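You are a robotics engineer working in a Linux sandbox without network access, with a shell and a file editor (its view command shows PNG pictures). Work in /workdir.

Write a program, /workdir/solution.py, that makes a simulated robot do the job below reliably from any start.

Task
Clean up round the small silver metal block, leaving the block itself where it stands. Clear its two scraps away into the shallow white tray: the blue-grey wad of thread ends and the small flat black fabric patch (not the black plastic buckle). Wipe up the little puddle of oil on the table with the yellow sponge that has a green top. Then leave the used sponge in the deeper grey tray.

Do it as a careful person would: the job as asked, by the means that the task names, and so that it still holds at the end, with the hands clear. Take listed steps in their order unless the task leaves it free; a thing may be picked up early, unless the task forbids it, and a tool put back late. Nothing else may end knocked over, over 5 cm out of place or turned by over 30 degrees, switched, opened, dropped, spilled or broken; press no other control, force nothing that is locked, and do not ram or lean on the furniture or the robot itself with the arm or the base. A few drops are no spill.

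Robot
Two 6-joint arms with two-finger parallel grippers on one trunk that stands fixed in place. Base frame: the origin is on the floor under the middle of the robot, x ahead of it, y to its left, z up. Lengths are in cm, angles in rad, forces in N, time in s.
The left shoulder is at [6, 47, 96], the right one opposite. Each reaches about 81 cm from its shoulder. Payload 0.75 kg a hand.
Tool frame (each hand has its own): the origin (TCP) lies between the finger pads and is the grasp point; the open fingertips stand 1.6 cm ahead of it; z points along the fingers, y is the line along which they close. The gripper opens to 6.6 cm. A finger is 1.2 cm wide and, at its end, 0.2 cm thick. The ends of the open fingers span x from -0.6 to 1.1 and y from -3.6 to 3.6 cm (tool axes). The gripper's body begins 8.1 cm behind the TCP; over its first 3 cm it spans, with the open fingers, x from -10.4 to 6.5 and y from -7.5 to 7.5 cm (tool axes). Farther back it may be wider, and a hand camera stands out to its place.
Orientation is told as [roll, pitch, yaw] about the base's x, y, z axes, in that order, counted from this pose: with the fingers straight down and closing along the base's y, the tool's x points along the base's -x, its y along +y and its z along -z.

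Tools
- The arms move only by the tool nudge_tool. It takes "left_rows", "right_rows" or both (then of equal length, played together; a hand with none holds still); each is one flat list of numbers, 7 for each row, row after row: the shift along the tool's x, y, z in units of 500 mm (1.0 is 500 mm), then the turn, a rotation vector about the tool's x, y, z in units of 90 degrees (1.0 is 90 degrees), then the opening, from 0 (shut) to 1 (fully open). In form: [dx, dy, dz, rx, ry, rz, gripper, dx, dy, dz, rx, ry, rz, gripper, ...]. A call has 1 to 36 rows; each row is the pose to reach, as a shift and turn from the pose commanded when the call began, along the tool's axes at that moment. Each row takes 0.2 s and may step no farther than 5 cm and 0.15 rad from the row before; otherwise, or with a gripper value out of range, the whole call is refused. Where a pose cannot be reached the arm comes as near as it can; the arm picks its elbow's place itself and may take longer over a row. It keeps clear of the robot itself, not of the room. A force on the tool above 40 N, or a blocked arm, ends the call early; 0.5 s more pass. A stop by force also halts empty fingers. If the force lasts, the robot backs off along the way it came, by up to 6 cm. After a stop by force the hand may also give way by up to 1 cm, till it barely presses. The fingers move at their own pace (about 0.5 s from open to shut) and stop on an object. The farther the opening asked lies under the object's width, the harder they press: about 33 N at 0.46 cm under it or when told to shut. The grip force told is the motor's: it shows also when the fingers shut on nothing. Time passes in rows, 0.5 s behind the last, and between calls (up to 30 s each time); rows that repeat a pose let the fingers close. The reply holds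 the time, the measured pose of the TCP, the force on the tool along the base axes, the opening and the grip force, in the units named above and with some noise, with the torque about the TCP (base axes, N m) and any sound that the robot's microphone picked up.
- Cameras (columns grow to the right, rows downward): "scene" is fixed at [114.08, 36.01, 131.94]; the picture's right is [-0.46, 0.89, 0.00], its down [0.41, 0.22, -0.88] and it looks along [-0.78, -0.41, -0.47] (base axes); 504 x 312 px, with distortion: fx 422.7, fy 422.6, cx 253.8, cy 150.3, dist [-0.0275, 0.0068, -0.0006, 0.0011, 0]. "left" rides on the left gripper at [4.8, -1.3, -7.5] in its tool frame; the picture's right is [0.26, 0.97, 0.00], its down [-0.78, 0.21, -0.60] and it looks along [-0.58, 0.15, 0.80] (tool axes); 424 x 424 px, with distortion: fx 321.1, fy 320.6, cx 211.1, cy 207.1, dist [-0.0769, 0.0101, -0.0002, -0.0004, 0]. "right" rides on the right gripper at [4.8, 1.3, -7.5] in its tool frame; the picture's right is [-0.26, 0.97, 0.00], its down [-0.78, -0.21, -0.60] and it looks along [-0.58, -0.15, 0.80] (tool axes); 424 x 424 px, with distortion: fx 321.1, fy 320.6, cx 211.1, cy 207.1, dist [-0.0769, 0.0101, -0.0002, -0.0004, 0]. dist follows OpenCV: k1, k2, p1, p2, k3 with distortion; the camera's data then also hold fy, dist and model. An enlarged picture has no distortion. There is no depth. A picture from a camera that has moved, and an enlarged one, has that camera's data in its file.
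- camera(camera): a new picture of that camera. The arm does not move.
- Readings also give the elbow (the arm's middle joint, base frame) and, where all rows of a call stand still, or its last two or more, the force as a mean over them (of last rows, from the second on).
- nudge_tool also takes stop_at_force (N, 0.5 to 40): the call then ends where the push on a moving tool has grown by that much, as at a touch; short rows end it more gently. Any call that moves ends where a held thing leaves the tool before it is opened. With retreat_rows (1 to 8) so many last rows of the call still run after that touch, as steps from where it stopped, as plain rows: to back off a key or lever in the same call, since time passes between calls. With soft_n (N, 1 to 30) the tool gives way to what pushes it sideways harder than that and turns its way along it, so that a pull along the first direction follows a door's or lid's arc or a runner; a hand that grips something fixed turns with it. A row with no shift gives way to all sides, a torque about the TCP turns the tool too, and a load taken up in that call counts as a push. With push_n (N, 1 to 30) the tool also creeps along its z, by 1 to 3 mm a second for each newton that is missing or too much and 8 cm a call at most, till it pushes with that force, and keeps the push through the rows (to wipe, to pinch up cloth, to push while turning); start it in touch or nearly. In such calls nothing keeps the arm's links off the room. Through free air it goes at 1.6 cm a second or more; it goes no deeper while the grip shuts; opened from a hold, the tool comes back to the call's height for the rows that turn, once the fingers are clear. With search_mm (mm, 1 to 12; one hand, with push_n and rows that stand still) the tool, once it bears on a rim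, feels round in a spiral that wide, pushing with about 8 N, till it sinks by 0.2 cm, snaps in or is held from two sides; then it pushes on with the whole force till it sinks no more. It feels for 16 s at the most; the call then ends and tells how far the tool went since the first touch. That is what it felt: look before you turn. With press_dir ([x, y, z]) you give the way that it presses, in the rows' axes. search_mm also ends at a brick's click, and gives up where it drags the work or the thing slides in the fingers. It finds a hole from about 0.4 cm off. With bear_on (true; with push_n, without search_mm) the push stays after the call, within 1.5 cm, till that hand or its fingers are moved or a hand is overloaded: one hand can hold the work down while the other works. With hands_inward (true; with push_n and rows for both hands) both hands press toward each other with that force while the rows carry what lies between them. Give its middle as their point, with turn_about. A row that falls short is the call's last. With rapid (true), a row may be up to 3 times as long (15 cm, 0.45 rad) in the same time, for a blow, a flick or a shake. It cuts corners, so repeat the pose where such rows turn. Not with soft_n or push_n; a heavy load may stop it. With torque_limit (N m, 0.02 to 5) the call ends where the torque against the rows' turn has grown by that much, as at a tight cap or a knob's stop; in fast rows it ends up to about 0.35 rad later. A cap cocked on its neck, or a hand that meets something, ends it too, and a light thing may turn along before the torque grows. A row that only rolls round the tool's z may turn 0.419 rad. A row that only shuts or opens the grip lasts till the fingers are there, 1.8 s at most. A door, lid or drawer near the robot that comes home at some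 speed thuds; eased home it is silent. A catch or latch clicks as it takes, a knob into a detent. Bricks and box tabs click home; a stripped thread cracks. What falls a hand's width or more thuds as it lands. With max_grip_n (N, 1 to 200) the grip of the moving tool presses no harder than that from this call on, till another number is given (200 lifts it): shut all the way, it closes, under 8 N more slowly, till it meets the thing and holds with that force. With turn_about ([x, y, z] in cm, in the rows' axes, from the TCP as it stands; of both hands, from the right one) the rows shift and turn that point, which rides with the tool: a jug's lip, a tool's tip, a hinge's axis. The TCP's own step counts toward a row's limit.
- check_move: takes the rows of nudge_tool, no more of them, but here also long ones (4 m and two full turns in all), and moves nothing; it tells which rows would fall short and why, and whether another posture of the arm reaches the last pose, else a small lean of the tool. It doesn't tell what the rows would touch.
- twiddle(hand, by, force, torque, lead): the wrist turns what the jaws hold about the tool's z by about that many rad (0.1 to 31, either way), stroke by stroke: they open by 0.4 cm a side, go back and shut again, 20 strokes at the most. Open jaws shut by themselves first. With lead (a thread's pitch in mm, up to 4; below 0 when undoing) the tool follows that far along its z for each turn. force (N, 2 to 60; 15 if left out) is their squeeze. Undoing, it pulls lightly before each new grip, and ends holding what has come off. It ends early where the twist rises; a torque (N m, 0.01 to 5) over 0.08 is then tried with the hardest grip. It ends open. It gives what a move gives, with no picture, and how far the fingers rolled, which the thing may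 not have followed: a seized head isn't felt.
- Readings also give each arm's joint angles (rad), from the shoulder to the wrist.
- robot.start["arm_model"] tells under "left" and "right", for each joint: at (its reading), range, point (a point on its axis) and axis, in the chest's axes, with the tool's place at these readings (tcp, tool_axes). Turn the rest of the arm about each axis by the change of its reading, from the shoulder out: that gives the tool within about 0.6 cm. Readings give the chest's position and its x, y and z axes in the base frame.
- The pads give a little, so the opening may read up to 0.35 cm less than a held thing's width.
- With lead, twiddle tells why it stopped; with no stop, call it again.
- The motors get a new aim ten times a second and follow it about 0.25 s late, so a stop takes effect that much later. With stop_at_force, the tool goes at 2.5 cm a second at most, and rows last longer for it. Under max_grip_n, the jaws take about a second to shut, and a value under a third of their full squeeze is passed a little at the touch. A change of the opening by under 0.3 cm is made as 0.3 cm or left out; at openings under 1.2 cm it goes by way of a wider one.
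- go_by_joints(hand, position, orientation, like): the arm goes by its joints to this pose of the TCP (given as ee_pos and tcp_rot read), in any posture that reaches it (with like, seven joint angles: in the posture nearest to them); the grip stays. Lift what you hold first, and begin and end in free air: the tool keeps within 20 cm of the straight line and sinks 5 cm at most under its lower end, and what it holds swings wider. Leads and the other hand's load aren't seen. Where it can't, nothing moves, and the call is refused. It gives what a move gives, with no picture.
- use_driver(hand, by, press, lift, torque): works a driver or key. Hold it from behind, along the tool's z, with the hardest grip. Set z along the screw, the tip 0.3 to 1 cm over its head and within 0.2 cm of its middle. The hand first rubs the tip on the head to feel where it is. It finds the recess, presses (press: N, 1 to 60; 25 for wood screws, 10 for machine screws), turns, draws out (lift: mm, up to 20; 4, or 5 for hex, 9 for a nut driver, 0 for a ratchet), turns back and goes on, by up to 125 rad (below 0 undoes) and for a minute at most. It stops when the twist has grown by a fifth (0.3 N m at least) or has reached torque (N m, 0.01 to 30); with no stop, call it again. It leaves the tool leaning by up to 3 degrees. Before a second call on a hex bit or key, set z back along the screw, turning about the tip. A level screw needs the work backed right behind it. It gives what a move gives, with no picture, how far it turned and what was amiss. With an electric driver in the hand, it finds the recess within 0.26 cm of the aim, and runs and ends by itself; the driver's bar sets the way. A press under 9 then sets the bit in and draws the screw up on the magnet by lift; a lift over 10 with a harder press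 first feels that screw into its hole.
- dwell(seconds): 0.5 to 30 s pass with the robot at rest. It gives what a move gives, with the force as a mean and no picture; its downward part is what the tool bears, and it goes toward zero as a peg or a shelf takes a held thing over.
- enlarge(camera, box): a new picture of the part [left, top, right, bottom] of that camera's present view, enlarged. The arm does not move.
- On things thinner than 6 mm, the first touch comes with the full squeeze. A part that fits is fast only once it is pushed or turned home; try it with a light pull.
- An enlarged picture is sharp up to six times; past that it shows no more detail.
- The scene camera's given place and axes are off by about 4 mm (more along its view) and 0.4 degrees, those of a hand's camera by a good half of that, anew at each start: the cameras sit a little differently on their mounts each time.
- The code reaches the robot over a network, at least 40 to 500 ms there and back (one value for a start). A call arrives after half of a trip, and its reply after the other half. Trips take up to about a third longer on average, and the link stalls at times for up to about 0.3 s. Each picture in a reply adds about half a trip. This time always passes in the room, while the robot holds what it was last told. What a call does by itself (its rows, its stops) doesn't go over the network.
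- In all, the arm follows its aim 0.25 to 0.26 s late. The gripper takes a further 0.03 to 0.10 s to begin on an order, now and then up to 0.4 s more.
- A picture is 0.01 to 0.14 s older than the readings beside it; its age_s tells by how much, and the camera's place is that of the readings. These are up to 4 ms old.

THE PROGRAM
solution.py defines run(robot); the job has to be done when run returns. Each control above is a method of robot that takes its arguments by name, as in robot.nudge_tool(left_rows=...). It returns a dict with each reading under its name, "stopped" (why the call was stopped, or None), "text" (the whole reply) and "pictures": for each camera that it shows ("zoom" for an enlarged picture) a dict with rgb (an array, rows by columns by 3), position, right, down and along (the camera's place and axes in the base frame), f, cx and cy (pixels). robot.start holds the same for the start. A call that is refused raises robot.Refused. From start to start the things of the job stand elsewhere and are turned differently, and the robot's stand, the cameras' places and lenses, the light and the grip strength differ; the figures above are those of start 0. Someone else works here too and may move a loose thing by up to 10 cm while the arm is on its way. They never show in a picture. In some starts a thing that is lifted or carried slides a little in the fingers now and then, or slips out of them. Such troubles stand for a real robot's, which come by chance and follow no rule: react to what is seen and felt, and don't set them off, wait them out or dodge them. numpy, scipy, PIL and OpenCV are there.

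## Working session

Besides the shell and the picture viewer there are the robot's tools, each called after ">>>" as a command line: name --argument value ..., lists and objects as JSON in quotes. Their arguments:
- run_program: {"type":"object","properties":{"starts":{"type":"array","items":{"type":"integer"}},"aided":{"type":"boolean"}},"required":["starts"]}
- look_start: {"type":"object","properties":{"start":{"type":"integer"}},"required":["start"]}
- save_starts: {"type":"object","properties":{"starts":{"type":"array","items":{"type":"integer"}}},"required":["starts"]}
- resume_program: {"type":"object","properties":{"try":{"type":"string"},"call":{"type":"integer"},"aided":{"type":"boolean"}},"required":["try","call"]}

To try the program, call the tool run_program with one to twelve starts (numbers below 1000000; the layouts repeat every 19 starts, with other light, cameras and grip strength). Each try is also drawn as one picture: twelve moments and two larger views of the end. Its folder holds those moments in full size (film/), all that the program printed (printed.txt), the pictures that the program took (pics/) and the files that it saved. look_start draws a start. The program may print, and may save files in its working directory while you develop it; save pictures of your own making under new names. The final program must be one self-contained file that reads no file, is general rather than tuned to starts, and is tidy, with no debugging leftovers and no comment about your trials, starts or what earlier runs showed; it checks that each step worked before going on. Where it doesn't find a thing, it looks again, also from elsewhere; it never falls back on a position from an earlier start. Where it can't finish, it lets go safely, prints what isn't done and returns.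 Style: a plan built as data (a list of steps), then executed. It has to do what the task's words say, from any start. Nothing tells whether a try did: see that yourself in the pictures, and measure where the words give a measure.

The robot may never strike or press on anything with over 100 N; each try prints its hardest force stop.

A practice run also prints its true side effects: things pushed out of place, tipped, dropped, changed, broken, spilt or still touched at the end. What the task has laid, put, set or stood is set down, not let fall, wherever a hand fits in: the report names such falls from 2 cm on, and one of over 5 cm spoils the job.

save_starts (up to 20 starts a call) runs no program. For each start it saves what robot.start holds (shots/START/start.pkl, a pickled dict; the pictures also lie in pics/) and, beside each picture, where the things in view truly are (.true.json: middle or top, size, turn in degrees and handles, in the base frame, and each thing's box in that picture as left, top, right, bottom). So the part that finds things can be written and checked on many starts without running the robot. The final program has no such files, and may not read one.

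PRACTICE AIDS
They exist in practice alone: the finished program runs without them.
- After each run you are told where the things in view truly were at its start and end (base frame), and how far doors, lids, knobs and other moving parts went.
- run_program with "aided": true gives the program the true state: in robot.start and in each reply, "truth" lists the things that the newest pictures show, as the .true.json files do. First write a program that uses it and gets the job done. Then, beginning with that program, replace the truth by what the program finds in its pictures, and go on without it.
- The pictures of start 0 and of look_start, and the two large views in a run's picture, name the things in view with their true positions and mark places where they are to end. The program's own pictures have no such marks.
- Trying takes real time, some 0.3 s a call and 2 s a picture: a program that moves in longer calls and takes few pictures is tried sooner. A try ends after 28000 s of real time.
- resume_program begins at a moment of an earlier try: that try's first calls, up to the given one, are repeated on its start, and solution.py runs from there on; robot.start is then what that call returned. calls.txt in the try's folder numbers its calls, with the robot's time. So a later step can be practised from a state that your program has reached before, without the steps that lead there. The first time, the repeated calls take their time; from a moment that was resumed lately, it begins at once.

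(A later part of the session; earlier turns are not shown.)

>>> run_program --starts '[1,3,4,5,6,9,10,12,13,14,15,16]' --aided true

```text
start 1: the program ran to its end; ended at 219 s after 132 calls; force stops 0; side effects: none; picture: runs/012_start1/film.png
truly, at the start (base frame, cm): wad of thread ends middle [64.8, -9.0, 83.7], turned 0.0 degrees; drip tray top [68.3, -31.7, 80.3], turned 180.0 degrees; hook patch middle [58.5, -9.0, 82.5], turned 0.0 degrees; sponge middle [48.0, 5.2, 81.6]; empty grey tray top [52.5, 28.7, 80.3], turned -3.0 degrees; empty grey tray middle [52.5, 28.7, 81.7], turned -3.0 degrees; silica gel cassette middle [62.0, -9.0, 81.1], turned 0.0 degrees
truly, at the end (base frame, cm): wad of thread ends middle [70.9, -33.3, 81.9]; drip tray top [68.3, -31.7, 80.3], turned -180.0 degrees; hook patch middle [63.3, -30.1, 80.7], turned -5.0 degrees; sponge middle [50.8, 28.5, 82.0], turned -94.0 degrees; empty grey tray top [51.2, 29.1, 80.3], turned -5.0 degrees; empty grey tray middle [51.2, 29.1, 81.7], turned -5.0 degrees
truly, parts that move: first tote near latch turns from 0 (shut) to 75 (open) degrees: -0 at the start, -0 to -0 on the way, -0 at the end
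The job is done.

start 3: the program ran to its end; ended at 203 s after 132 calls; force stops 0; side effects: none; picture: runs/012_start3/film.png
truly, at the start (base frame, cm): wad of thread ends middle [64.8, -9.0, 83.7], turned 0.0 degrees; drip tray top [68.4, -30.8, 80.3], turned 99.0 degrees; hook patch middle [58.5, -9.0, 82.5], turned 0.0 degrees; sponge middle [46.9, 2.7, 81.6]; empty grey tray top [58.9, 23.3, 80.3], turned -150.0 degrees; empty grey tray middle [58.9, 23.3, 81.7], turned -150.0 degrees; silica gel cassette middle [62.0, -9.0, 81.1], turned 0.0 degrees
truly, at the end (base frame, cm): wad of thread ends middle [68.8, -34.4, 81.9]; drip tray top [68.4, -30.8, 80.3], turned 99.0 degrees; hook patch middle [65.6, -26.5, 80.7], turned 24.0 degrees; sponge middle [59.2, 23.4, 82.0], turned -64.0 degrees; empty grey tray top [58.9, 23.3, 80.3], turned -151.0 degrees; empty grey tray middle [58.9, 23.3, 81.7], turned -151.0 degrees
truly, parts that move: first tote near latch turns from 0 (shut) to 75 (open) degrees: -0 at the start, -0 to -0 on the way, -0 at the end
The job is done.

start 4: the program ran to its end; ended at 224 s after 120 calls; force stops 0; side effects: none; picture: runs/012_start4/film.png
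truly, at the start (base frame, cm): wad of thread ends middle [64.8, -9.0, 83.7], turned 0.0 degrees; drip tray top [61.0, -28.7, 80.3], turned -127.0 degrees; hook patch middle [58.5, -9.0, 82.5], turned 0.0 degrees; sponge middle [47.9, -0.4, 81.6]; empty grey tray top [47.8, 24.3, 80.3], turned 164.0 degrees; empty grey tray middle [47.8, 24.3, 81.7], turned 164.0 degrees; silica gel cassette middle [62.0, -9.0, 81.1], turned 0.0 degrees; marker pen middle [60.0, -79.0, 80.9], turned 0.0 degrees; foam panel middle [53.1, -96.0, 80.5], turned 0.0 degrees
truly, at the end (base frame, cm): wad of thread ends middle [62.4, -25.5, 81.9]; hook patch middle [57.8, -31.7, 80.7], turned -37.0 degrees; sponge middle [48.3, 24.8, 82.0], turned 75.0 degrees; empty grey tray middle [48.0, 24.2, 81.7], turned 164.0 degrees
truly, parts that move: first tote near latch turns from 0 (shut) to 75 (open) degrees: -0 at the start, -0 to -0 on the way, -0 at the end
The job is done.

start 5: the program ran to its end; ended at 248 s after 151 calls; force stops 0; side effects: none; picture: runs/012_start5/film.png
truly, at the start (base frame, cm): wad of thread ends middle [64.8, -9.0, 83.7], turned 0.0 degrees; drip tray top [57.0, -28.7, 80.3], turned 168.0 degrees; hook patch middle [58.5, -9.0, 82.5], turned 0.0 degrees; sponge middle [44.3, -7.4, 81.6]; empty grey tray top [57.1, 26.6, 80.3], turned -69.0 degrees; drip tray middle [57.0, -28.7, 80.9], turned 168.0 degrees; silica gel cassette middle [62.0, -9.0, 81.1], turned 0.0 degrees; empty grey tray middle [57.1, 26.6, 81.7], turned -69.0 degrees
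truly, at the end (base frame, cm): wad of thread ends middle [53.7, -27.0, 81.9]; drip tray top [57.0, -28.7, 80.3], turned 167.0 degrees; hook patch middle [60.3, -31.7, 80.7], turned 72.0 degrees; sponge middle [55.9, 25.9, 82.0], turned 21.0 degrees; empty grey tray top [57.1, 26.6, 80.3], turned -69.0 degrees; empty grey tray middle [57.1, 26.6, 81.7], turned -69.0 degrees; drip tray middle [57.0, -28.7, 80.9], turned 167.0 degrees
truly, parts that move: first tote near latch turns from 0 (shut) to 75 (open) degrees: -0 at the start, -0 to -0 on the way, -0 at the end
Trying to put the fabric patch in the white tray: the patch is not where it was.
The job is done.

start 6: the program ran to its end; ended at 264 s after 158 calls; force stops 0; side effects: none; picture: runs/012_start6/film.png
truly, at the start (base frame, cm): wad of thread ends middle [64.8, -9.0, 83.7], turned 0.0 degrees; drip tray top [65.9, -24.3, 80.3], turned 81.0 degrees; hook patch middle [58.5, -9.0, 82.5], turned 0.0 degrees; sponge middle [47.9, 0.0, 81.6]; empty grey tray top [53.0, 21.0, 80.3], turned 104.0 degrees; empty grey tray middle [53.0, 21.0, 81.7], turned 104.0 degrees; silica gel cassette middle [62.0, -9.0, 81.1], turned 0.0 degrees
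truly, at the end (base frame, cm): wad of thread ends middle [66.2, -21.8, 81.9]; drip tray top [65.9, -24.3, 80.3], turned 81.0 degrees; hook patch middle [63.3, -27.9, 80.7], turned -4.0 degrees; sponge middle [53.4, 20.9, 82.0], turned 17.0 degrees; empty grey tray middle [53.0, 21.0, 81.7], turned 104.0 degrees
truly, parts that move: first tote near latch turns from 0 (shut) to 75 (open) degrees: -0 at the start, -0 to -0 on the way, -0 at the end
The job is done.

start 9: the program ran to its end; ended at 206 s after 134 calls; force stops 0; side effects: none; picture: runs/012_start9/film.png
truly, at the start (base frame, cm): wad of thread ends middle [64.8, -9.0, 83.7], turned 0.0 degrees; drip tray top [60.5, -30.2, 80.3], turned 84.0 degrees; hook patch middle [58.5, -9.0, 82.5], turned 0.0 degrees; sponge middle [46.4, 10.8, 81.6]; empty grey tray top [52.9, 29.5, 80.3], turned -16.0 degrees; silica gel cassette middle [62.0, -9.0, 81.1], turned 0.0 degrees; drip tray middle [60.5, -30.2, 80.9], turned 84.0 degrees; empty grey tray middle [52.9, 29.5, 81.7], turned -16.0 degrees
truly, at the end (base frame, cm): wad of thread ends middle [59.3, -33.3, 81.9]; drip tray top [60.5, -30.2, 80.3], turned 84.0 degrees; hook patch middle [60.7, -26.7, 80.7], turned -26.0 degrees; sponge middle [53.0, 30.0, 82.0], turned 77.0 degrees; empty grey tray top [52.9, 29.5, 80.3], turned -16.0 degrees; empty grey tray middle [52.9, 29.5, 81.7], turned -16.0 degrees
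truly, parts that move: first tote near latch turns from 0 (shut) to 75 (open) degrees: -0 at the start, -0 to -0 on the way, -0 at the end
The job is done.

start 10: the program ran to its end; ended at 246 s after 166 calls; force stops 0; side effects: none; picture: runs/012_start10/film.png
truly, at the start (base frame, cm): wad of thread ends middle [64.8, -9.0, 83.7], turned 0.0 degrees; drip tray top [54.4, -27.7, 80.3], turned 148.0 degrees; hook patch middle [58.5, -9.0, 82.5], turned 0.0 degrees; sponge middle [47.4, 9.7, 81.6]; empty grey tray top [48.5, 28.3, 80.3], turned -60.0 degrees; empty grey tray middle [48.5, 28.3, 81.7], turned -60.0 degrees; marker pen middle [60.0, -79.0, 80.9], turned 0.0 degrees; foam panel middle [53.1, -96.0, 80.5], turned 0.0 degrees; pen middle [63.5, -58.0, 80.5], turned -17.0 degrees
truly, at the end (base frame, cm): wad of thread ends middle [52.2, -25.4, 81.9]; drip tray top [54.4, -27.7, 80.3], turned 148.0 degrees; hook patch middle [59.6, -29.1, 80.7], turned -32.0 degrees; sponge middle [48.5, 28.6, 82.0], turned -150.0 degrees; empty grey tray top [48.5, 28.3, 80.3], turned -60.0 degrees; empty grey tray middle [48.5, 28.3, 81.7], turned -60.0 degrees; drip tray middle [54.4, -27.7, 80.9], turned 148.0 degrees
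truly, parts that move: first tote near latch turns from 0 (shut) to 75 (open) degrees: -0 at the start, -0 to -0 on the way, -0 at the end
Trying to put the wad of thread ends in the white tray: the white tray is not where it was.
The job is done.

start 12: the program ran to its end; ended at 247 s after 144 calls; force stops 0; side effects: sponge was laid on the spill, not wiped over it; picture: runs/012_start12/film.png
truly, at the start (base frame, cm): wad of thread ends middle [64.8, -14.0, 83.7], turned 0.0 degrees; drip tray top [55.0, -34.5, 80.3], turned 165.0 degrees; hook patch middle [58.5, -14.0, 82.5], turned 0.0 degrees; sponge middle [46.9, -6.5, 81.6]; empty grey tray top [58.5, 19.6, 80.3], turned 120.0 degrees; drip tray middle [55.0, -34.5, 80.9], turned 165.0 degrees; silica gel cassette middle [62.0, -14.0, 81.1], turned 0.0 degrees; empty grey tray middle [58.5, 19.6, 81.7], turned 120.0 degrees
truly, at the end (base frame, cm): wad of thread ends middle [64.8, -14.0, 83.7], turned 0.0 degrees; drip tray top [55.0, -34.5, 80.3], turned 165.0 degrees; hook patch middle [58.5, -14.0, 82.5], turned 0.0 degrees; sponge middle [46.9, -6.5, 81.6]; empty grey tray top [58.5, 19.6, 80.3], turned 120.0 degrees; drip tray middle [55.0, -34.5, 80.9], turned 165.0 degrees; empty grey tray middle [58.5, 19.6, 81.7], turned 120.0 degrees
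Trying to put the wad of thread ends in the white tray: the wad lies where it cannot be taken.
Trying to put the wad of thread ends in the white tray: the patch was not found.
Trying to put the wad of thread ends in the white tray: the wad lies where it cannot be taken.
Trying to put the wad of thread ends in the white tray: the wad lies where it cannot be taken.
Trying to put the wad of thread ends in the white tray: the wad lies where it cannot be taken.
Trying to put the wad of thread ends in the white tray: the wad lies where it cannot be taken.
Not done: put the wad of thread ends in the white tray; put the fabric patch in the white tray; wipe up the oil; put the sponge in the grey tray; check the work.

start 13: the program ran to its end; ended at 238 s after 156 calls; force stops 0; side effects: none; picture: runs/012_start13/film.png
truly, at the start (base frame, cm): wad of thread ends middle [64.8, -9.0, 83.7], turned 0.0 degrees; drip tray top [49.4, -27.5, 80.3], turned -120.0 degrees; hook patch middle [58.5, -9.0, 82.5], turned 0.0 degrees; sponge middle [50.1, 15.3, 81.6]; empty grey tray top [52.0, 30.5, 80.3], turned 21.0 degrees; empty grey tray middle [52.0, 30.5, 81.7], turned 21.0 degrees; drip tray middle [49.4, -27.5, 80.9], turned -120.0 degrees; silica gel cassette middle [62.0, -9.0, 81.1], turned 0.0 degrees; buckle middle [76.0, 12.0, 80.5], turned 0.0 degrees
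truly, at the end (base frame, cm): wad of thread ends middle [50.4, -23.4, 81.9]; drip tray top [49.4, -27.5, 80.3], turned -120.0 degrees; hook patch middle [46.6, -30.5, 80.7], turned -35.0 degrees; sponge middle [52.4, 30.7, 82.0], turned -66.0 degrees; drip tray middle [49.4, -27.5, 80.9], turned -120.0 degrees; empty grey tray middle [52.2, 30.6, 81.7], turned 21.0 degrees
truly, parts that move: first tote near latch turns from 0 (shut) to 75 (open) degrees: -0 at the start, -0 to -0 on the way, -0 at the end
Trying to put the fabric patch in the white tray: the patch is not where it was.
The job is done.

start 14: the program ran to its end; ended at 277 s after 113 calls; force stops 0; side effects: sponge was laid on the spill, not wiped over it; picture: runs/012_start14/film.png
truly, at the start (base frame, cm): wad of thread ends middle [64.8, -14.0, 83.7], turned 0.0 degrees; drip tray top [48.5, -33.6, 80.3], turned -91.0 degrees; hook patch middle [58.5, -14.0, 82.5], turned 0.0 degrees; sponge middle [47.7, 0.8, 81.6]; empty grey tray top [48.7, 25.1, 80.3], turned -5.0 degrees; empty grey tray middle [48.7, 25.1, 81.7], turned -5.0 degrees; drip tray middle [48.5, -33.6, 80.9], turned -91.0 degrees
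truly, at the end (base frame, cm): wad of thread ends middle [64.8, -14.0, 83.7], turned 0.0 degrees; drip tray top [48.5, -33.6, 80.3], turned -91.0 degrees; hook patch middle [58.5, -14.0, 82.5], turned 0.0 degrees; sponge middle [47.7, 0.8, 81.6]; empty grey tray top [48.7, 25.1, 80.3], turned -5.0 degrees; empty grey tray middle [48.7, 25.1, 81.7], turned -5.0 degrees; drip tray middle [48.5, -33.6, 80.9], turned -91.0 degrees
Trying to find the things: the block was not found.
Trying to find the things: the block was not found.
Trying to find the things: the block was not found.
Trying to find the things: the block was not found.
Trying to find the things: the block was not found.
Trying to find the things: the block was not found.
Not done: find the things; put the wad of thread ends in the white tray; put the fabric patch in the white tray; wipe up the oil; put the sponge in the grey tray; check the work.

start 15: the program ran to its end; ended at 315 s after 203 calls; force stops 0; side effects: sponge was laid on the spill, not wiped over it; picture: runs/012_start15/film.png
truly, at the start (base frame, cm): wad of thread ends middle [64.8, -9.0, 83.7], turned 0.0 degrees; drip tray top [56.0, -28.3, 80.3], turned 117.0 degrees; hook patch middle [58.5, -9.0, 82.5], turned 0.0 degrees; sponge middle [46.0, -2.8, 81.6]; empty grey tray top [46.6, 28.8, 80.3], turned 18.0 degrees; empty grey tray middle [46.6, 28.8, 81.7], turned 18.0 degrees; drip tray middle [56.0, -28.3, 80.9], turned 117.0 degrees; silica gel cassette middle [62.0, -9.0, 81.1], turned 0.0 degrees
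truly, at the end (base frame, cm): wad of thread ends middle [65.6, -8.9, 83.7]; drip tray top [56.0, -28.3, 80.3], turned 117.0 degrees; hook patch middle [58.5, -9.0, 82.5], turned 0.0 degrees; sponge middle [46.0, -2.8, 81.6], turned 91.0 degrees; empty grey tray top [46.6, 28.8, 80.3], turned 18.0 degrees; empty grey tray middle [46.6, 28.8, 81.7], turned 18.0 degrees; drip tray middle [56.0, -28.3, 80.9], turned 117.0 degrees
Trying to put the wad of thread ends in the white tray: the white tray is not where it was.
Trying to put the wad of thread ends in the white tray: the white tray is not where it was.
Trying to put the wad of thread ends in the white tray: the white tray is not where it was.
Trying to put the wad of thread ends in the white tray: the white tray is not where it was.
Trying to put the wad of thread ends in the white tray: the white tray is not where it was.
Trying to put the wad of thread ends in the white tray: the white tray is not where it was.
Not done: put the wad of thread ends in the white tray; put the fabric patch in the white tray; wipe up the oil; put the sponge in the grey tray; check the work.

start 16: the program ran to its end; ended at 248 s after 124 calls; force stops 0; side effects: none; picture: runs/012_start16/film.png
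truly, at the start (base frame, cm): wad of thread ends middle [64.8, -9.0, 83.7], turned 0.0 degrees; drip tray top [66.1, -27.0, 80.3], turned -65.0 degrees; hook patch middle [58.5, -9.0, 82.5], turned 0.0 degrees; sponge middle [45.1, 3.8, 81.6]; empty grey tray top [56.4, 27.0, 80.3], turned 29.0 degrees; empty grey tray middle [56.4, 27.0, 81.7], turned 29.0 degrees; silica gel cassette middle [62.0, -9.0, 81.1], turned 0.0 degrees; drip tray middle [66.1, -27.0, 80.9], turned -65.0 degrees
truly, at the end (base frame, cm): wad of thread ends middle [65.1, -23.1, 81.9]; drip tray top [66.1, -27.0, 80.3], turned -65.0 degrees; hook patch middle [66.4, -31.4, 80.7], turned 20.0 degrees; sponge middle [56.9, 27.2, 82.0], turned 32.0 degrees; empty grey tray top [56.4, 27.0, 80.3], turned 29.0 degrees; empty grey tray middle [56.4, 27.0, 81.7], turned 29.0 degrees
truly, parts that move: first tote near latch turns from 0 (shut) to 75 (open) degrees: -0 at the start, -0 to -0 on the way, -0 at the end
The job is done.
```

```bash
cd /workdir; ls runs | tail -14; head -60 runs/012_start12/dbg.txt | cut -c1-260
```

```text
011_start0
011_start11
012_start1
012_start10
012_start12
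012_start13
012_start14
012_start15
012_start16
012_start3
012_start4
012_start5
012_start6
012_start9
## locate sponge [60. -2. 80.] 56.0
1 t4 l 17 [ 24.08  28.93 107.76]   F10 w 6.6 0.0 st 0.00  
2 t7 r 12 [ 24.04 -28.9  107.91]   F16 w 6.6 0.1 st 0.00  
4 adopt sponge True spong 0.76/1.00/1.0 x1 [46.63 -6.14 80.    2.18] T[46.9, -6.5, 81.6]y125^83.2
## locate white tray [60. -2. 80.] 56.0
6 adopt white tray True white 0.73/1.00/0.9 x1 [ 54.82 -34.43  80.     2.88] T[55.0, -34.5, 80.9]y165.0t0
## locate grey tray [60. -2. 80.] 56.0
8 adopt grey tray True grey  0.77/0.99/0.8 x0 [58.22 19.77 80.    0.52] T[58.5, 19.6, 81.7]y120.0t0
10 adopt block True block 0.32/0.91/0.4 0.31/0.94/0.4 0.30/0.91/0.4 0.28/0.49/0.6 x7 [62.37 -8.33 79.99 -0.01] 
## locate wad [62.37 -8.33 79.99 -0.01] 14.0
13 adopt wad False wad 0.56/0.72/1.0 0.48/0.51/1.0 0.46/0.56/1.0 0.50/0.72/1.0 0.55/0.71/1.0 0.49/0.67/1.0 0.51/0.69/1.0 0.44/0.93/1.0 x72  T[64.8, -14.0, 83.7]y0.0t0
14 t28 l 25 [ 45.87   7.82 100.37]   F19 w 6.6 0.0 st 0.44  
15 look l None False spong 0.77/1.00/0.8 x3 | block 0.06 | wad 0.80/0.88/1.0 x22
16 adopt wad True wad 0.75/0.88/1.0 0.61/0.80/1.0 0.63/0.89/1.0 0.54/0.76/1.0 x3 [ 64.39 -13.29  80.32   0.07] T[64.8, -14.0, 83.7]y0.0t0
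## locate patch [61.77 -7.94 79.99 -0.01] 14.0
17 t36 l 25 [ 24.02  28.94 107.75]   F13 w 6.6 0.1 st 0.00  
19 adopt patch False patch 0.76/1.00/1.0 x51  T[58.5, -14.0, 82.5]y0.0t0
20 t43 l 24 [ 45.4    8.33 100.25]   F24 w 6.6 0.0 st 0.28  
21 look l None False spong 0.71/1.00/0.7 x8 | block 0.01 | grey  0.30/0.86/0.3 | wad 0.75/0.87/1.0 x5 | patch 0.67/0.85/0.8 x6
22 adopt patch True patch 0.70/0.85/0.8 0.55/0.85/0.8 0.51/0.85/0.8 0.70/0.85/0.8 0.55/0.85/0.8 0.51/0.85/0.8 x4 [ 58.43 -14.03  80.29   0.05] T[58.5, -14.0, 82.5]y0.0t0
23 look l None False spong 0.72/1.00/0.7 x11 | block 0.01 | grey  0.27/0.86/0.3 | wad 0.75/0.88/1.0 x6 | patch 0.68/0.85/0.8 x5
24 look r None False spong 0.88/1.00/1.0 x3 | block 0.11/0.23/0.5 | white 0.39/0.87/0.3 | grey  0.67/0.90/0.9 x3 | wad 0.65/0.87/1.0 x68 x27 | patch 0.65/0.81/1.0 x98 x10
## pick wad None
!! pick the wad lies where it cannot be taken
## free_hands
25 t62 l 24 [ 23.96  28.85 107.63]   F13 w 6.6 0.1 st 0.00 T[64.8, -14.0, 83.7]y0.0t0 
## look_round
26 adopt sponge True spong 0.90/1.00/1.0 x0 [46.09 -5.8  79.92  2.18] T[46.9, -6.5, 81.6]y125^83.2
31 adopt block True block 0.33/0.91/0.4 0.53/0.88/0.6 0.54/0.79/0.7 0.54/0.79/0.7 0.50/0.88/0.6 0.53/0.88/0.6 0.53/0.78/0.7 0.47/0.88/0.6 0.53/0.78/0.7 0.54/0.89/0.6 0.53/0.76/0.6 0.46/0.89/0.6 0.53/0.76/0.6 x7 [61.87 -8.   79.99 -0.01] 
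32 adopt white tray True white 0.82/1.00/0.9 x1 [ 54.4  -34.11  80.01   2.88] T[55.0, -34.5, 80.9]y165.0t0
33 adopt grey tray True grey  0.80/1.00/0.8 x1 [57.61 20.22 80.01  0.53] T[58.5, 19.6, 81.7]y120.0t0
37 adopt wad False wad 0.05 0.55/0.70/1.0 0.49/0.52/1.0 0.47/0.70/1.0 0.43/0.76/1.0 0.54/0.72/1.0 0.48/0.69/1.0 0.48/0.54/1.0 0.43/0.93/1.0 x39  T[64.8, -14.0, 83.7]y0.0t0
## locate wad [64.45 -9.9  80.3   0.49] 14.0
41 adopt wad False wad 0.50/0.69/1.0 0.56/0.72/1.0 0.45/0.72/1.0 0.42/0.92/1.0 0.57/0.72/1.0 0.50/0.69/1.0 0.47/0.57/1.0 0.41/0.93/1.0 0.56/0.72/1.0 0.48/0.53/1.0 0.44/0.72/1.0 0.37/0.65/1.0 x57 x57  T[64.8, -14.0, 83.7]y0.0t0
42 t76 l 16 [40.85 13.14 99.91]   F9 w 6.6 0.1 st 0.00 T[64.8, -14.0, 83.7]y0.0t0 
43 look l None False spong 0.27/1.00/0.7 x10 | block 0.08 | grey  0.43/0.97/0.5 x6 | wad 0.66/0.95/1.0 x7 | patch 0.51/0.89/0.9 x82 x7
44 adopt wad True wad 0.64/0.96/1.0 x29 [ 63.3  -12.08  82.17   3.09] T[64.8, -14.0, 83.7]y0.0t0
47 adopt patch False patch 0.00 0.74/1.00/1.0 x57  T[58.5, -14.0, 82.5]y0.0t0
## locate patch [57.99 -8.6  80.3   0.  ] 14.0
48 t84 l 16 [ 24.11  29.05 107.82]   F12 w 6.6 0.0 st 0.00 T[64.8, -14.0, 83.7]y0.0t0 
50 adopt patch False patch 0.79/1.00/1.0 x55 x55  T[58.5, -14.0, 82.5]y0.0t0
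51 t91 l 22 [ 42.29   8.33 100.2 ]   F21 w 6.6 0.0 st 0.00 T[64.8, -14.0, 83.7]y0.0t0 
52 look l None False spong 0.76/1.00/0.8 x9 | block 0.02 | grey  0.33/0.99/0.3 x4 | wad 0.76/0.84/1.0 x9 | patch 0.65/0.87/1.0 x8
53 adopt patch False  T[58.5, -14.0, 82.5]y0.0t0
54 t98 l 22 [ 24.06  28.81 107.49]   F13 w 6.6 0.1 st 0.00 T[64.8, -14.0, 83.7]y0.0t0 
55 t103 r 22 [ 45.95 -17.48  99.89]   F24 w 6.6 0.1 st 0.00 T[64.8, -14.0, 83.7]y0.0t0 
56 look r None False spong 0.64/1.00/0.8 x2 | block 0.08 | wad 0.38/0.86/1.0 x82 x6 | patch 0.23/0.82/1.0
57 adopt patch False patch 0.60/0.82/1.0 x53  T[58.5, -14.0, 82.5]y0.0t0
!! locate the patch was not found
## locate patch [60. -2. 80.] 56.0
58 t110 r 22 [ 24.1  -28.91 107.83]   F15 w 6.6 0.0 st 0.00 T[64.8, -14.0, 83.7]y0.0t0 
60 adopt patch False patch 0.74/1.00/1.0 x57  T[58.5, -14.0, 82.5]y0.0t0
61 t115 l 14 [40.88 28.73 99.92]   F17 w 6.6 0.0 st 0.00 T[64.8, -14.0, 83.7]y0.0t0 
62 look l None False grey  0.55/0.87/0.9 x5
63 adopt patch False patch 0.47/0.76/1.0 0.41/0.77/1.0 0.37/0.63/1.0 0.43/0.76/1.0 0.47/0.76/1.0 0.41/0.77/1.0 0.37/0.63/1.0 0.43/0.76/1.0 x44  T[58.5, -14.0, 82.5]y0.0t0
64 t122 l 14 [ 23.85  28.99 108.04]   F9 w 6.6 0.1 st 0.00 T[64.8, -14.0, 83.7]y0.0t0 
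65 t126 r 18 [ 35.34  -5.09 100.06]   F17 w 6.6 0.1 st 0.00 T[64.8, -14.0, 83.7]y0.0t0 
66 look r None False spong 0.86/1.00/1.0 x2 | block 0.05 | grey  0.67/0.89/0.9 x1
67 adopt patch False patch 0.33/0.78/1.0 0.29/0.78/1.0 0.27/0.78/1.0 0.25/0.83/1.0 0.33/0.78/1.0 0.29/0.78/1.0 0.27/0.78/1.0 0.25/0.83/1.0 0.25/0.57/0.3 0.23/0.59/0.3 0.22/0.56/0.3 0.20/0.56/0.5 x174  T[58.5, -14.0, 82.5]y0.0t0
68 t133 r 18 [ 24.14 -28.84 107.83]   F15 w 6.6 0.0 st 0.00 T[64.8, -14.0, 83.7]y0.0t0 
```

```bash
cd /workdir; head -40 runs/012_start14/dbg.txt | cut -c1-260; echo; head -70 runs/012_start15/dbg.txt | cut -c1-260
```

```text
## locate sponge [60. -2. 80.] 56.0
1 t4 l 17 [ 24.03  29.03 107.83]   F14 w 6.61 0.1 st 0.00  
2 t8 r 13 [ 23.98 -29.08 107.84]   F15 w 6.61 0.0 st 0.00  
4 adopt sponge True spong 0.90/1.00/1.0 x0 [46.75  1.31 80.    1.94] T[47.7, 0.8, 81.6]y111^83.2
## locate white tray [60. -2. 80.] 56.0
6 adopt white tray True white 0.65/1.00/0.9 x1 [ 47.84 -33.18  80.     1.55] T[48.5, -33.6, 80.9]y-91.0t0
## locate grey tray [60. -2. 80.] 56.0
8 adopt grey tray True grey  0.56/0.99/0.8 x0 [47.95 25.56 80.    1.49] T[48.7, 25.1, 81.7]y-5.0t0
10 adopt block False block 0.29/0.67/0.7 0.27/0.40/0.7 0.23/0.28/0.6 0.23/0.27/0.6  
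11 t24 l 19 [ 42.87  13.29 100.02]   F19 w 6.61 0.1 st 0.00  
12 look l None False spong 0.21/0.99/0.5
13 adopt block False  T[62.0, -14.0, 81.1]y0.0t0
14 t33 l 20 [ 24.01  29.   107.85]   F13 w 6.61 0.1 st 0.00  
15 t38 r 17 [ 42.35 -16.53 100.07]   F17 w 6.61 0.0 st 0.00  
16 look r None False 
17 adopt block False block 0.20/0.49/0.7 0.16/0.33/0.7 0.18/0.63/0.6 0.20/0.46/0.6  T[62.0, -14.0, 81.1]y0.0t0
## free_hands
18 t49 r 18 [ 24.02 -29.03 107.89]   F13 w 6.61 0.1 st 0.00  
## look_round
19 adopt sponge True spong 0.92/1.00/1.0 x0 [46.9   1.26 79.99  1.94] T[47.7, 0.8, 81.6]y111^83.2
20 adopt white tray True white 0.85/1.00/1.0 x0 [ 47.85 -33.22  80.     1.55] T[48.5, -33.6, 80.9]y-91.0t0
21 adopt grey tray True grey  0.55/0.98/0.8 x0 [47.96 25.57 80.    1.49] T[48.7, 25.1, 81.7]y-5.0t0
## locate sponge [60. -2. 80.] 56.0
23 adopt sponge True spong 0.88/1.00/1.0 x0 [46.93  1.24 79.99  1.94] T[47.7, 0.8, 81.6]y111^83.2
## locate white tray [60. -2. 80.] 56.0
25 adopt white tray True white 0.73/1.00/1.0 x0 [ 47.86 -33.23  80.01   1.55] T[48.5, -33.6, 80.9]y-91.0t0
## locate grey tray [60. -2. 80.] 56.0
27 adopt grey tray True grey  0.53/0.98/0.8 x0 [47.97 25.57 80.    1.49] T[48.7, 25.1, 81.7]y-5.0t0
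29 adopt block False block 0.29/0.52/0.7 0.28/0.41/0.7 0.21/0.33/0.7 0.23/0.27/0.6  
30 t70 l 20 [ 43.09  13.3  100.22]   F19 w 6.61 0.1 st 0.00  
31 look l None False spong 0.23/1.00/0.5
32 adopt block False block 0.31/0.62/0.3 0.29/0.54/0.4 0.29/0.54/0.4 0.29/0.62/0.3  T[62.0, -14.0, 81.1]y0.0t0
33 t81 l 20 [ 24.1   29.01 107.83]   F14 w 6.61 0.0 st 0.00  
34 t85 r 18 [ 42.6  -16.73 100.08]   F16 w 6.61 0.2 st 0.00  
35 look r None False 
36 adopt block False  T[62.0, -14.0, 81.1]y0.0t0
## free_hands
37 t95 r 18 [ 24.07 -28.93 107.85]   F13 w 6.61 0.1 st 0.00  
## look_round
38 adopt sponge True spong 0.92/1.00/1.0 x0 [46.95  1.24 79.99  1.94] T[47.7, 0.8, 81.6]y111^83.2

## locate sponge [60. -2. 80.] 56.0
1 t4 l 16 [ 24.05  28.98 107.72]   F14 w 6.6 0.0 st 0.00  
2 t7 r 14 [ 23.96 -29.04 107.75]   F16 w 6.6 0.0 st 0.00  
4 adopt sponge True spong 0.92/1.00/1.0 x0 [45.98 -2.97 80.    1.59] T[46.0, -2.8, 81.6]y91^83.2
## locate white tray [60. -2. 80.] 56.0
6 adopt white tray True white 0.67/0.99/0.9 x1 [ 55.95 -28.53  80.     2.03] T[56.0, -28.3, 80.9]y117.0t0
## locate grey tray [60. -2. 80.] 56.0
8 adopt grey tray True grey  0.46/0.85/1.0 x2 [46.69 28.98 80.01  1.89] T[46.6, 28.8, 81.7]y18.0t0
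10 adopt block True block 0.53/0.93/0.7 x2 [61.91 -8.67 80.    0.  ] 
## locate wad [61.91 -8.67 80.    0.  ] 14.0
12 adopt wad True wad 0.69/0.95/1.0 x25 [64.5  -8.03 82.21  0.02] T[64.8, -9.0, 83.7]y0.0t0
## locate patch [61.74 -8.29 80.    0.01] 14.0
14 adopt patch True patch 0.89/1.00/1.0 x0 [58.35 -8.48 82.2  -0.  ] T[58.5, -9.0, 82.5]y0.0t0
15 look l None False spong 0.83/1.00/1.0 x3 | block 0.43/0.67/0.8 | white 0.45/0.62/0.6 | grey  0.49/0.91/0.5 x5 | wad 0.75/0.98/1.0 x5 | patch 0.76/0.88/1.0 x8
16 look r None False spong 0.84/1.00/1.0 x5 | block 0.42/0.63/0.8 | white 0.54/0.82/0.4 x2 | wad 0.85/0.97/1.0 x4 | patch 0.73/0.83/1.0 x1
## pick wad cost 1.22 right turn 10 tilt 50
17 t34 r 23 [ 54.04 -10.66  94.34]   F17 w 6.6 0.0 st 0.08 T[64.8, -9.0, 83.7]y0.0t0 
18 look r wad True wad 0.75/0.92/1.0 x11 rel [-0.   -0.58  0.55] [64.98 -8.63 82.18  0.01] T[64.8, -9.0, 83.7]y0.0t0
19 t36 r 5 [59.21 -9.53 89.35] err [-0.01  0.17  0.4 ] F19 w 6.6 0.1 st 0.20 T[64.8, -9.0, 83.7]y0.0t0 
20 look r wad True wad 0.64/0.91/1.0 x3 rel [0.02 0.02 0.03] [64.99 -8.61 82.18  0.01] T[64.8, -9.0, 83.7]y0.0t0
21 t39 r 7 [64.64 -8.47 88.11] err [-0.    0.21  0.16] F27 w 6.6 0.0 st 0.18 T[64.8, -9.0, 83.7]y0.0t0 
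22 look r wad True wad 0.68/1.00/0.5 x3 rel [0.21 0.03 0.05] [65.12 -8.56 82.18  0.  ] T[64.8, -9.0, 83.7]y0.0t0
23 t40 r 2 [64.59 -8.73 87.76] err [-0.   -0.07 -0.29] F24 w 6.6 0.1 st 0.17 T[64.8, -9.0, 83.7]y0.0t0 
24 t42 r 4 [64.93 -8.64 86.71] err [ 0.16 -0.02  0.15] F24 w 6.6 0.0 st 0.21 T[64.8, -9.0, 83.7]y0.0t0 
25 t43 r 4 [64.87 -8.75 85.56] err [ 0.1  -0.13  0.05] F6 w 6.6 0.1 st 0.18 T[64.8, -9.0, 83.7]y0.0t0 
26 t45 r 3 [64.88 -8.72 85.04] err [ 0.11 -0.09  0.1 ] F5 w 6.6 0.1 st 0.18 T[64.8, -9.0, 83.7]y0.0t0 
27 t48 r 3 [64.87 -8.72 84.81]   F11 w 2.94 6.8 st 0.18 T[64.8, -9.1, 83.7]y6^85.2 
29 adopt white tray False white 0.14/1.00/0.1  T[56.0, -28.3, 80.9]y117.0t0
## free_hands
## carry [65.12 -8.56 82.18  0.  ]
30 t52 r 5 [64.95 -8.87 86.99] err [ 0.07 -0.15 -0.44] F8 w 2.81 7.8 st 0.22 T[64.9, -9.2, 85.9]y6^87.3 
31 t53 r 2 [65.   -8.89 87.34] err [ 0.12 -0.16 -0.09] F25 w 2.81 7.3 st 0.21 T[65.0, -9.2, 86.2]y6^87.7 
32 t54 r 2 [64.82 -8.64 87.58] err [-0.04 -0.04  0.14] F8 w 2.81 7.5 st 0.23 T[64.8, -9.0, 86.5]y7^87.9 
## put [65.12 -8.56 82.18  0.  ]
33 t56 r 3 [64.98 -8.59 86.7 ] err [0.12 0.02 0.68] F7 w 2.81 7.8 st 0.22 T[65.0, -8.9, 85.5]y6^87.0 
34 t57 r 4 [64.87 -8.57 85.72] err [0.01 0.03 0.22] F7 w 2.81 8.0 st 0.20 T[64.8, -8.9, 84.5]y7^86.0 
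35 t59 r 3 [64.88 -8.54 84.91] err [0.02 0.07 0.1 ] F6 w 2.81 7.8 st 0.19 T[64.9, -8.9, 83.8]y7^85.2 
36 t60 r 3 [64.8  -8.53 84.65]   F6 w 6.6 0.0 st 0.20 T[64.9, -8.7, 83.7]y177^85.1 
37 t62 r 8 [64.91 -8.46 88.82] err [0.03 0.07 0.21] F8 w 6.6 0.0 st 0.24 T[64.9, -8.7, 83.7]y177^85.1 
38 t70 r 32 [ 23.97 -28.99 107.83]   F14 w 6.6 0.0 st 0.00 T[64.9, -8.7, 83.7]y177^85.1 
39 adopt wad True wad 0.88/0.97/1.0 x9 [65.2  -8.06 82.2  -0.03] T[64.9, -8.7, 83.7]y177^85.1
## look_round
40 adopt sponge True spong 0.91/1.00/1.0 x1 [46.36 -2.53 79.99  1.59] T[46.0, -2.8, 81.6]y91.0t0
45 adopt block True block 0.53/0.91/0.7 0.57/0.92/0.7 0.56/0.90/0.7 0.52/0.92/0.7 0.38/0.74/0.8 0.57/0.93/0.7 0.48/0.93/0.7 0.41/0.85/0.6 0.30/0.63/0.6 0.43/0.77/0.8 0.35/0.64/0.6 0.36/0.65/0.7 0.35/0.66/0.7 x2 [62.27 -8.61 80.   -0.  ] 
46 adopt white tray True white 0.73/0.99/0.9 x0 [ 56.29 -28.13  80.02   2.03] T[56.0, -28.3, 80.9]y117.0t0
49 adopt grey tray True grey  0.52/0.84/1.0 0.49/0.82/1.0 x1 [47.01 29.13 80.02  1.89] T[46.6, 28.8, 81.7]y18.0t0
50 adopt wad True wad 0.88/0.97/1.0 x9 [65.17 -8.02 82.21 -0.04] T[64.9, -8.7, 83.7]y177^85.1
51 adopt patch True patch 0.90/1.00/1.0 x0 [58.8  -8.66 82.2  -0.01] T[58.5, -9.0, 82.5]y0.0t0
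## pick wad cost 1.32 right turn 10 tilt 50
52 t86 r 23 [53.78 -9.53 94.32]   F15 w 6.6 0.0 st 0.00 T[64.9, -8.7, 83.7]y177^85.1 
53 look r wad True wad 0.74/1.00/0.7 x1 rel [ 0.07 -0.26  0.08] [65.16 -8.06 82.2  -0.04] T[64.9, -8.7, 83.7]y177^85.1
54 t88 r 5 [59.39 -8.72 89.29] err [0.04 0.13 0.32] F20 w 6.6 0.1 st 0.06 T[64.9, -8.7, 83.7]y177^85.1 
55 look r wad True wad 0.77/1.00/0.9 x2 rel [ 0.28 -0.02  0.09] [65.27 -8.03 82.2  -0.04] T[64.9, -8.7, 83.7]y177^85.1
56 t90 r 7 [64.89 -8.01 88.21] err [-0.03  0.06  0.23] F28 w 6.6 0.1 st 0.40 T[64.9, -8.7, 83.7]y177^85.1 
57 look r wad True wad 0.67/1.00/0.4 x0 rel [-0.01 -0.02 -0.07] [65.25 -8.03 82.2  -0.04] T[64.9, -8.7, 83.7]y177^85.1
58 t92 r 4 [64.96 -8.17 86.9 ] err [ 0.06 -0.09 -0.17] F15 w 6.6 0.0 st 0.40 T[64.9, -8.7, 83.7]y177^85.1 
59 t94 r 4 [64.94 -8.22 85.64] err [ 0.05 -0.14 -0.06] F7 w 6.6 0.0 st 0.38 T[64.9, -8.7, 83.7]y177^85.1 
60 t95 r 3 [64.94 -8.31 84.58] err [ 0.04 -0.23 -0.39] F6 w 6.6 0.1 st 0.38 T[64.9, -8.7, 83.7]y177^85.1 
61 t99 r 3 [64.88 -8.22 84.42]   F12 w 2.98 7.0 st 0.37 T[65.0, -8.9, 83.7]y4^85.2 
63 adopt white tray False white 0.05  T[56.0, -28.3, 80.9]y117.0t0
## free_hands
## carry [65.25 -8.03 82.2  -0.04]
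64 t102 r 5 [64.71 -8.53 85.96] err [-0.16 -0.3  -1.06] F20 w 2.85 8.2 st 0.37 T[64.8, -9.2, 85.2]y4^86.7 
65 t104 r 3 [64.78 -8.29 86.66] err [-0.09 -0.05 -0.35] F13 w 2.85 7.5 st 0.37 T[64.8, -8.9, 85.9]y4^87.4 
66 t105 r 2 [64.94 -8.07 87.42] err [0.07 0.17 0.4 ] F12 w 2.85 8.1 st 0.36 T[65.0, -8.7, 86.7]y5^88.2 
67 t106 r 2 [64.98 -8.06 87.59] err [0.13 0.02 0.57] F28 w 2.85 8.5 st 0.38 T[65.0, -8.7, 86.8]y4^88.3 
## put [65.25 -8.03 82.2  -0.04]
68 t107 r 3 [64.87 -8.07 86.09] err [0.02 0.02 0.12] F7 w 2.85 7.8 st 0.37 T[64.9, -8.7, 85.3]y4^86.8 
69 t109 r 4 [64.86 -8.05 84.87] err [ 0.01  0.03 -0.02] F8 w 2.85 7.8 st 0.36 T[64.9, -8.7, 84.1]y4^85.6 
70 t110 r 3 [64.82 -8.09 84.67]   F6 w 6.54 0.1 st 0.35 T[64.9, -8.7, 83.7]y177^85.1 
```

```bash
cd /workdir; cat dev/sheet.py; cat dev/lib.py; python3 dev/sheet.py /tmp/s.png 2 1.5 runs/012_start12/d010.jpg runs/012_start12/d031.jpg runs/012_start14/d010.jpg runs/012_start15/d029.jpg; ls runs/012_start14/pics | head -20
```

```text
import sys
from PIL import Image, ImageDraw
def sheet(files,out,cols=3,scale=1.0):
    ims=[Image.open(f).convert('RGB') if isinstance(f,str) else Image.fromarray(f) for f in files]
    ims=[i.resize((int(i.width*scale),int(i.height*scale)),Image.LANCZOS) for i in ims]
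    w=max(i.width for i in ims);h=max(i.height for i in ims)
    W=Image.new('RGB',(w*min(cols,len(ims)),h*((len(ims)+cols-1)//cols)))
    for j,i in enumerate(ims):
        W.paste(i,(w*(j%cols),h*(j//cols)))
        ImageDraw.Draw(W).text((w*(j%cols)+3,h*(j//cols)+2),files[j].split('/')[-1] if isinstance(files[j],str) else str(j),fill=(255,0,0))
    W.save(out)
if __name__=='__main__':
    sheet(sys.argv[4:],sys.argv[1],int(sys.argv[2]),float(sys.argv[3]))
import sys,json,pickle,time,glob
exec(''.join(open(f).read() for f in sorted(glob.glob('/workdir/src/[a-z]_*.py'))))
from fit0 import truth
from sheet import sheet
np.set_printoptions(precision=2,suppress=True,linewidth=220)
def true_poses(things):
    T=truth(things);T.pop('green',None)
    if 'grey' in T:T['grey'][3]+=np.pi/2
    return {{'white':'white tray','grey':'grey tray'}.get(k,k):v for k,v in T.items()}
def start_truth(i):
    T=true_poses(sum([json.load(open(f'/workdir/shots/{i}/pics/000_{k}.true.json'))['things'] for k in('scene','left','right')],[]))
    T.setdefault('block',T['wad']-[2.8,0,2.2,0]);T.setdefault('patch',T['wad']-[6.3,0,0,0]);return T
def draw(shot,world,seen=(),text=''):
    im=np.uint8(np.clip(shot.rgb*190,0,255)).copy();im[shot.hidden>0]=im[shot.hidden>0]//2+np.uint8([0,0,60])
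    for n in world.lying:
        if shot.depth(world.body(n)).min()<1:continue
        for e in world.kinds[n].edges:
            X,N=shot.outline(placed(e.points,world[n]),e.side,80)
            for u in shot.project(X): cv2.circle(im,tuple(np.clip(u,-999,999).round().astype(int).tolist()),1,(0,255,0) if n in seen else (255,0,0),-1)
    cv2.putText(im,text,(30,14),0,.45,(255,255,0),1)
    return im

class Moment:
    """the world and picture of a logged call"""
    cache={}
    def __init__(s,run,call):
        import copy
        run=glob.glob(f'/workdir/runs/{run}*')[0]
        if run not in s.cache: s.cache[run]=pickle.load(open(run+'/log.pkl','rb')),pickle.load(open(run+'/worlds.pkl','rb'))
        L,W=s.cache[run]; d=copy.deepcopy(W[call]); w=World.__new__(World); w.kinds=dict(KINDS)
        if d.pop('squeezed'): w.kinds['wad']=SQUEEZED_WAD
        if d.pop('intray',0): w.kinds['sponge']=SPONGE_IN_TRAY
        w.__dict__.update(d); s.world=w; s.reply=L[call][2]; s.log=L
        (k,p),=s.reply['pictures'].items(); s.eyes=Eyes(None,w); s.shot=s.eyes.shot('scene' if k=='zoom' else k,p)
000_left.json
000_left.png
000_right.json
000_right.png
000_scene.json
000_scene.png
004_scene.json
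004_scene.png
005_zoom.json
005_zoom.png
006_scene.json
006_scene.png
007_zoom.json
007_zoom.png
008_scene.json
008_scene.png
009_zoom.json
009_zoom.png
010_scene.json
010_scene.png
```

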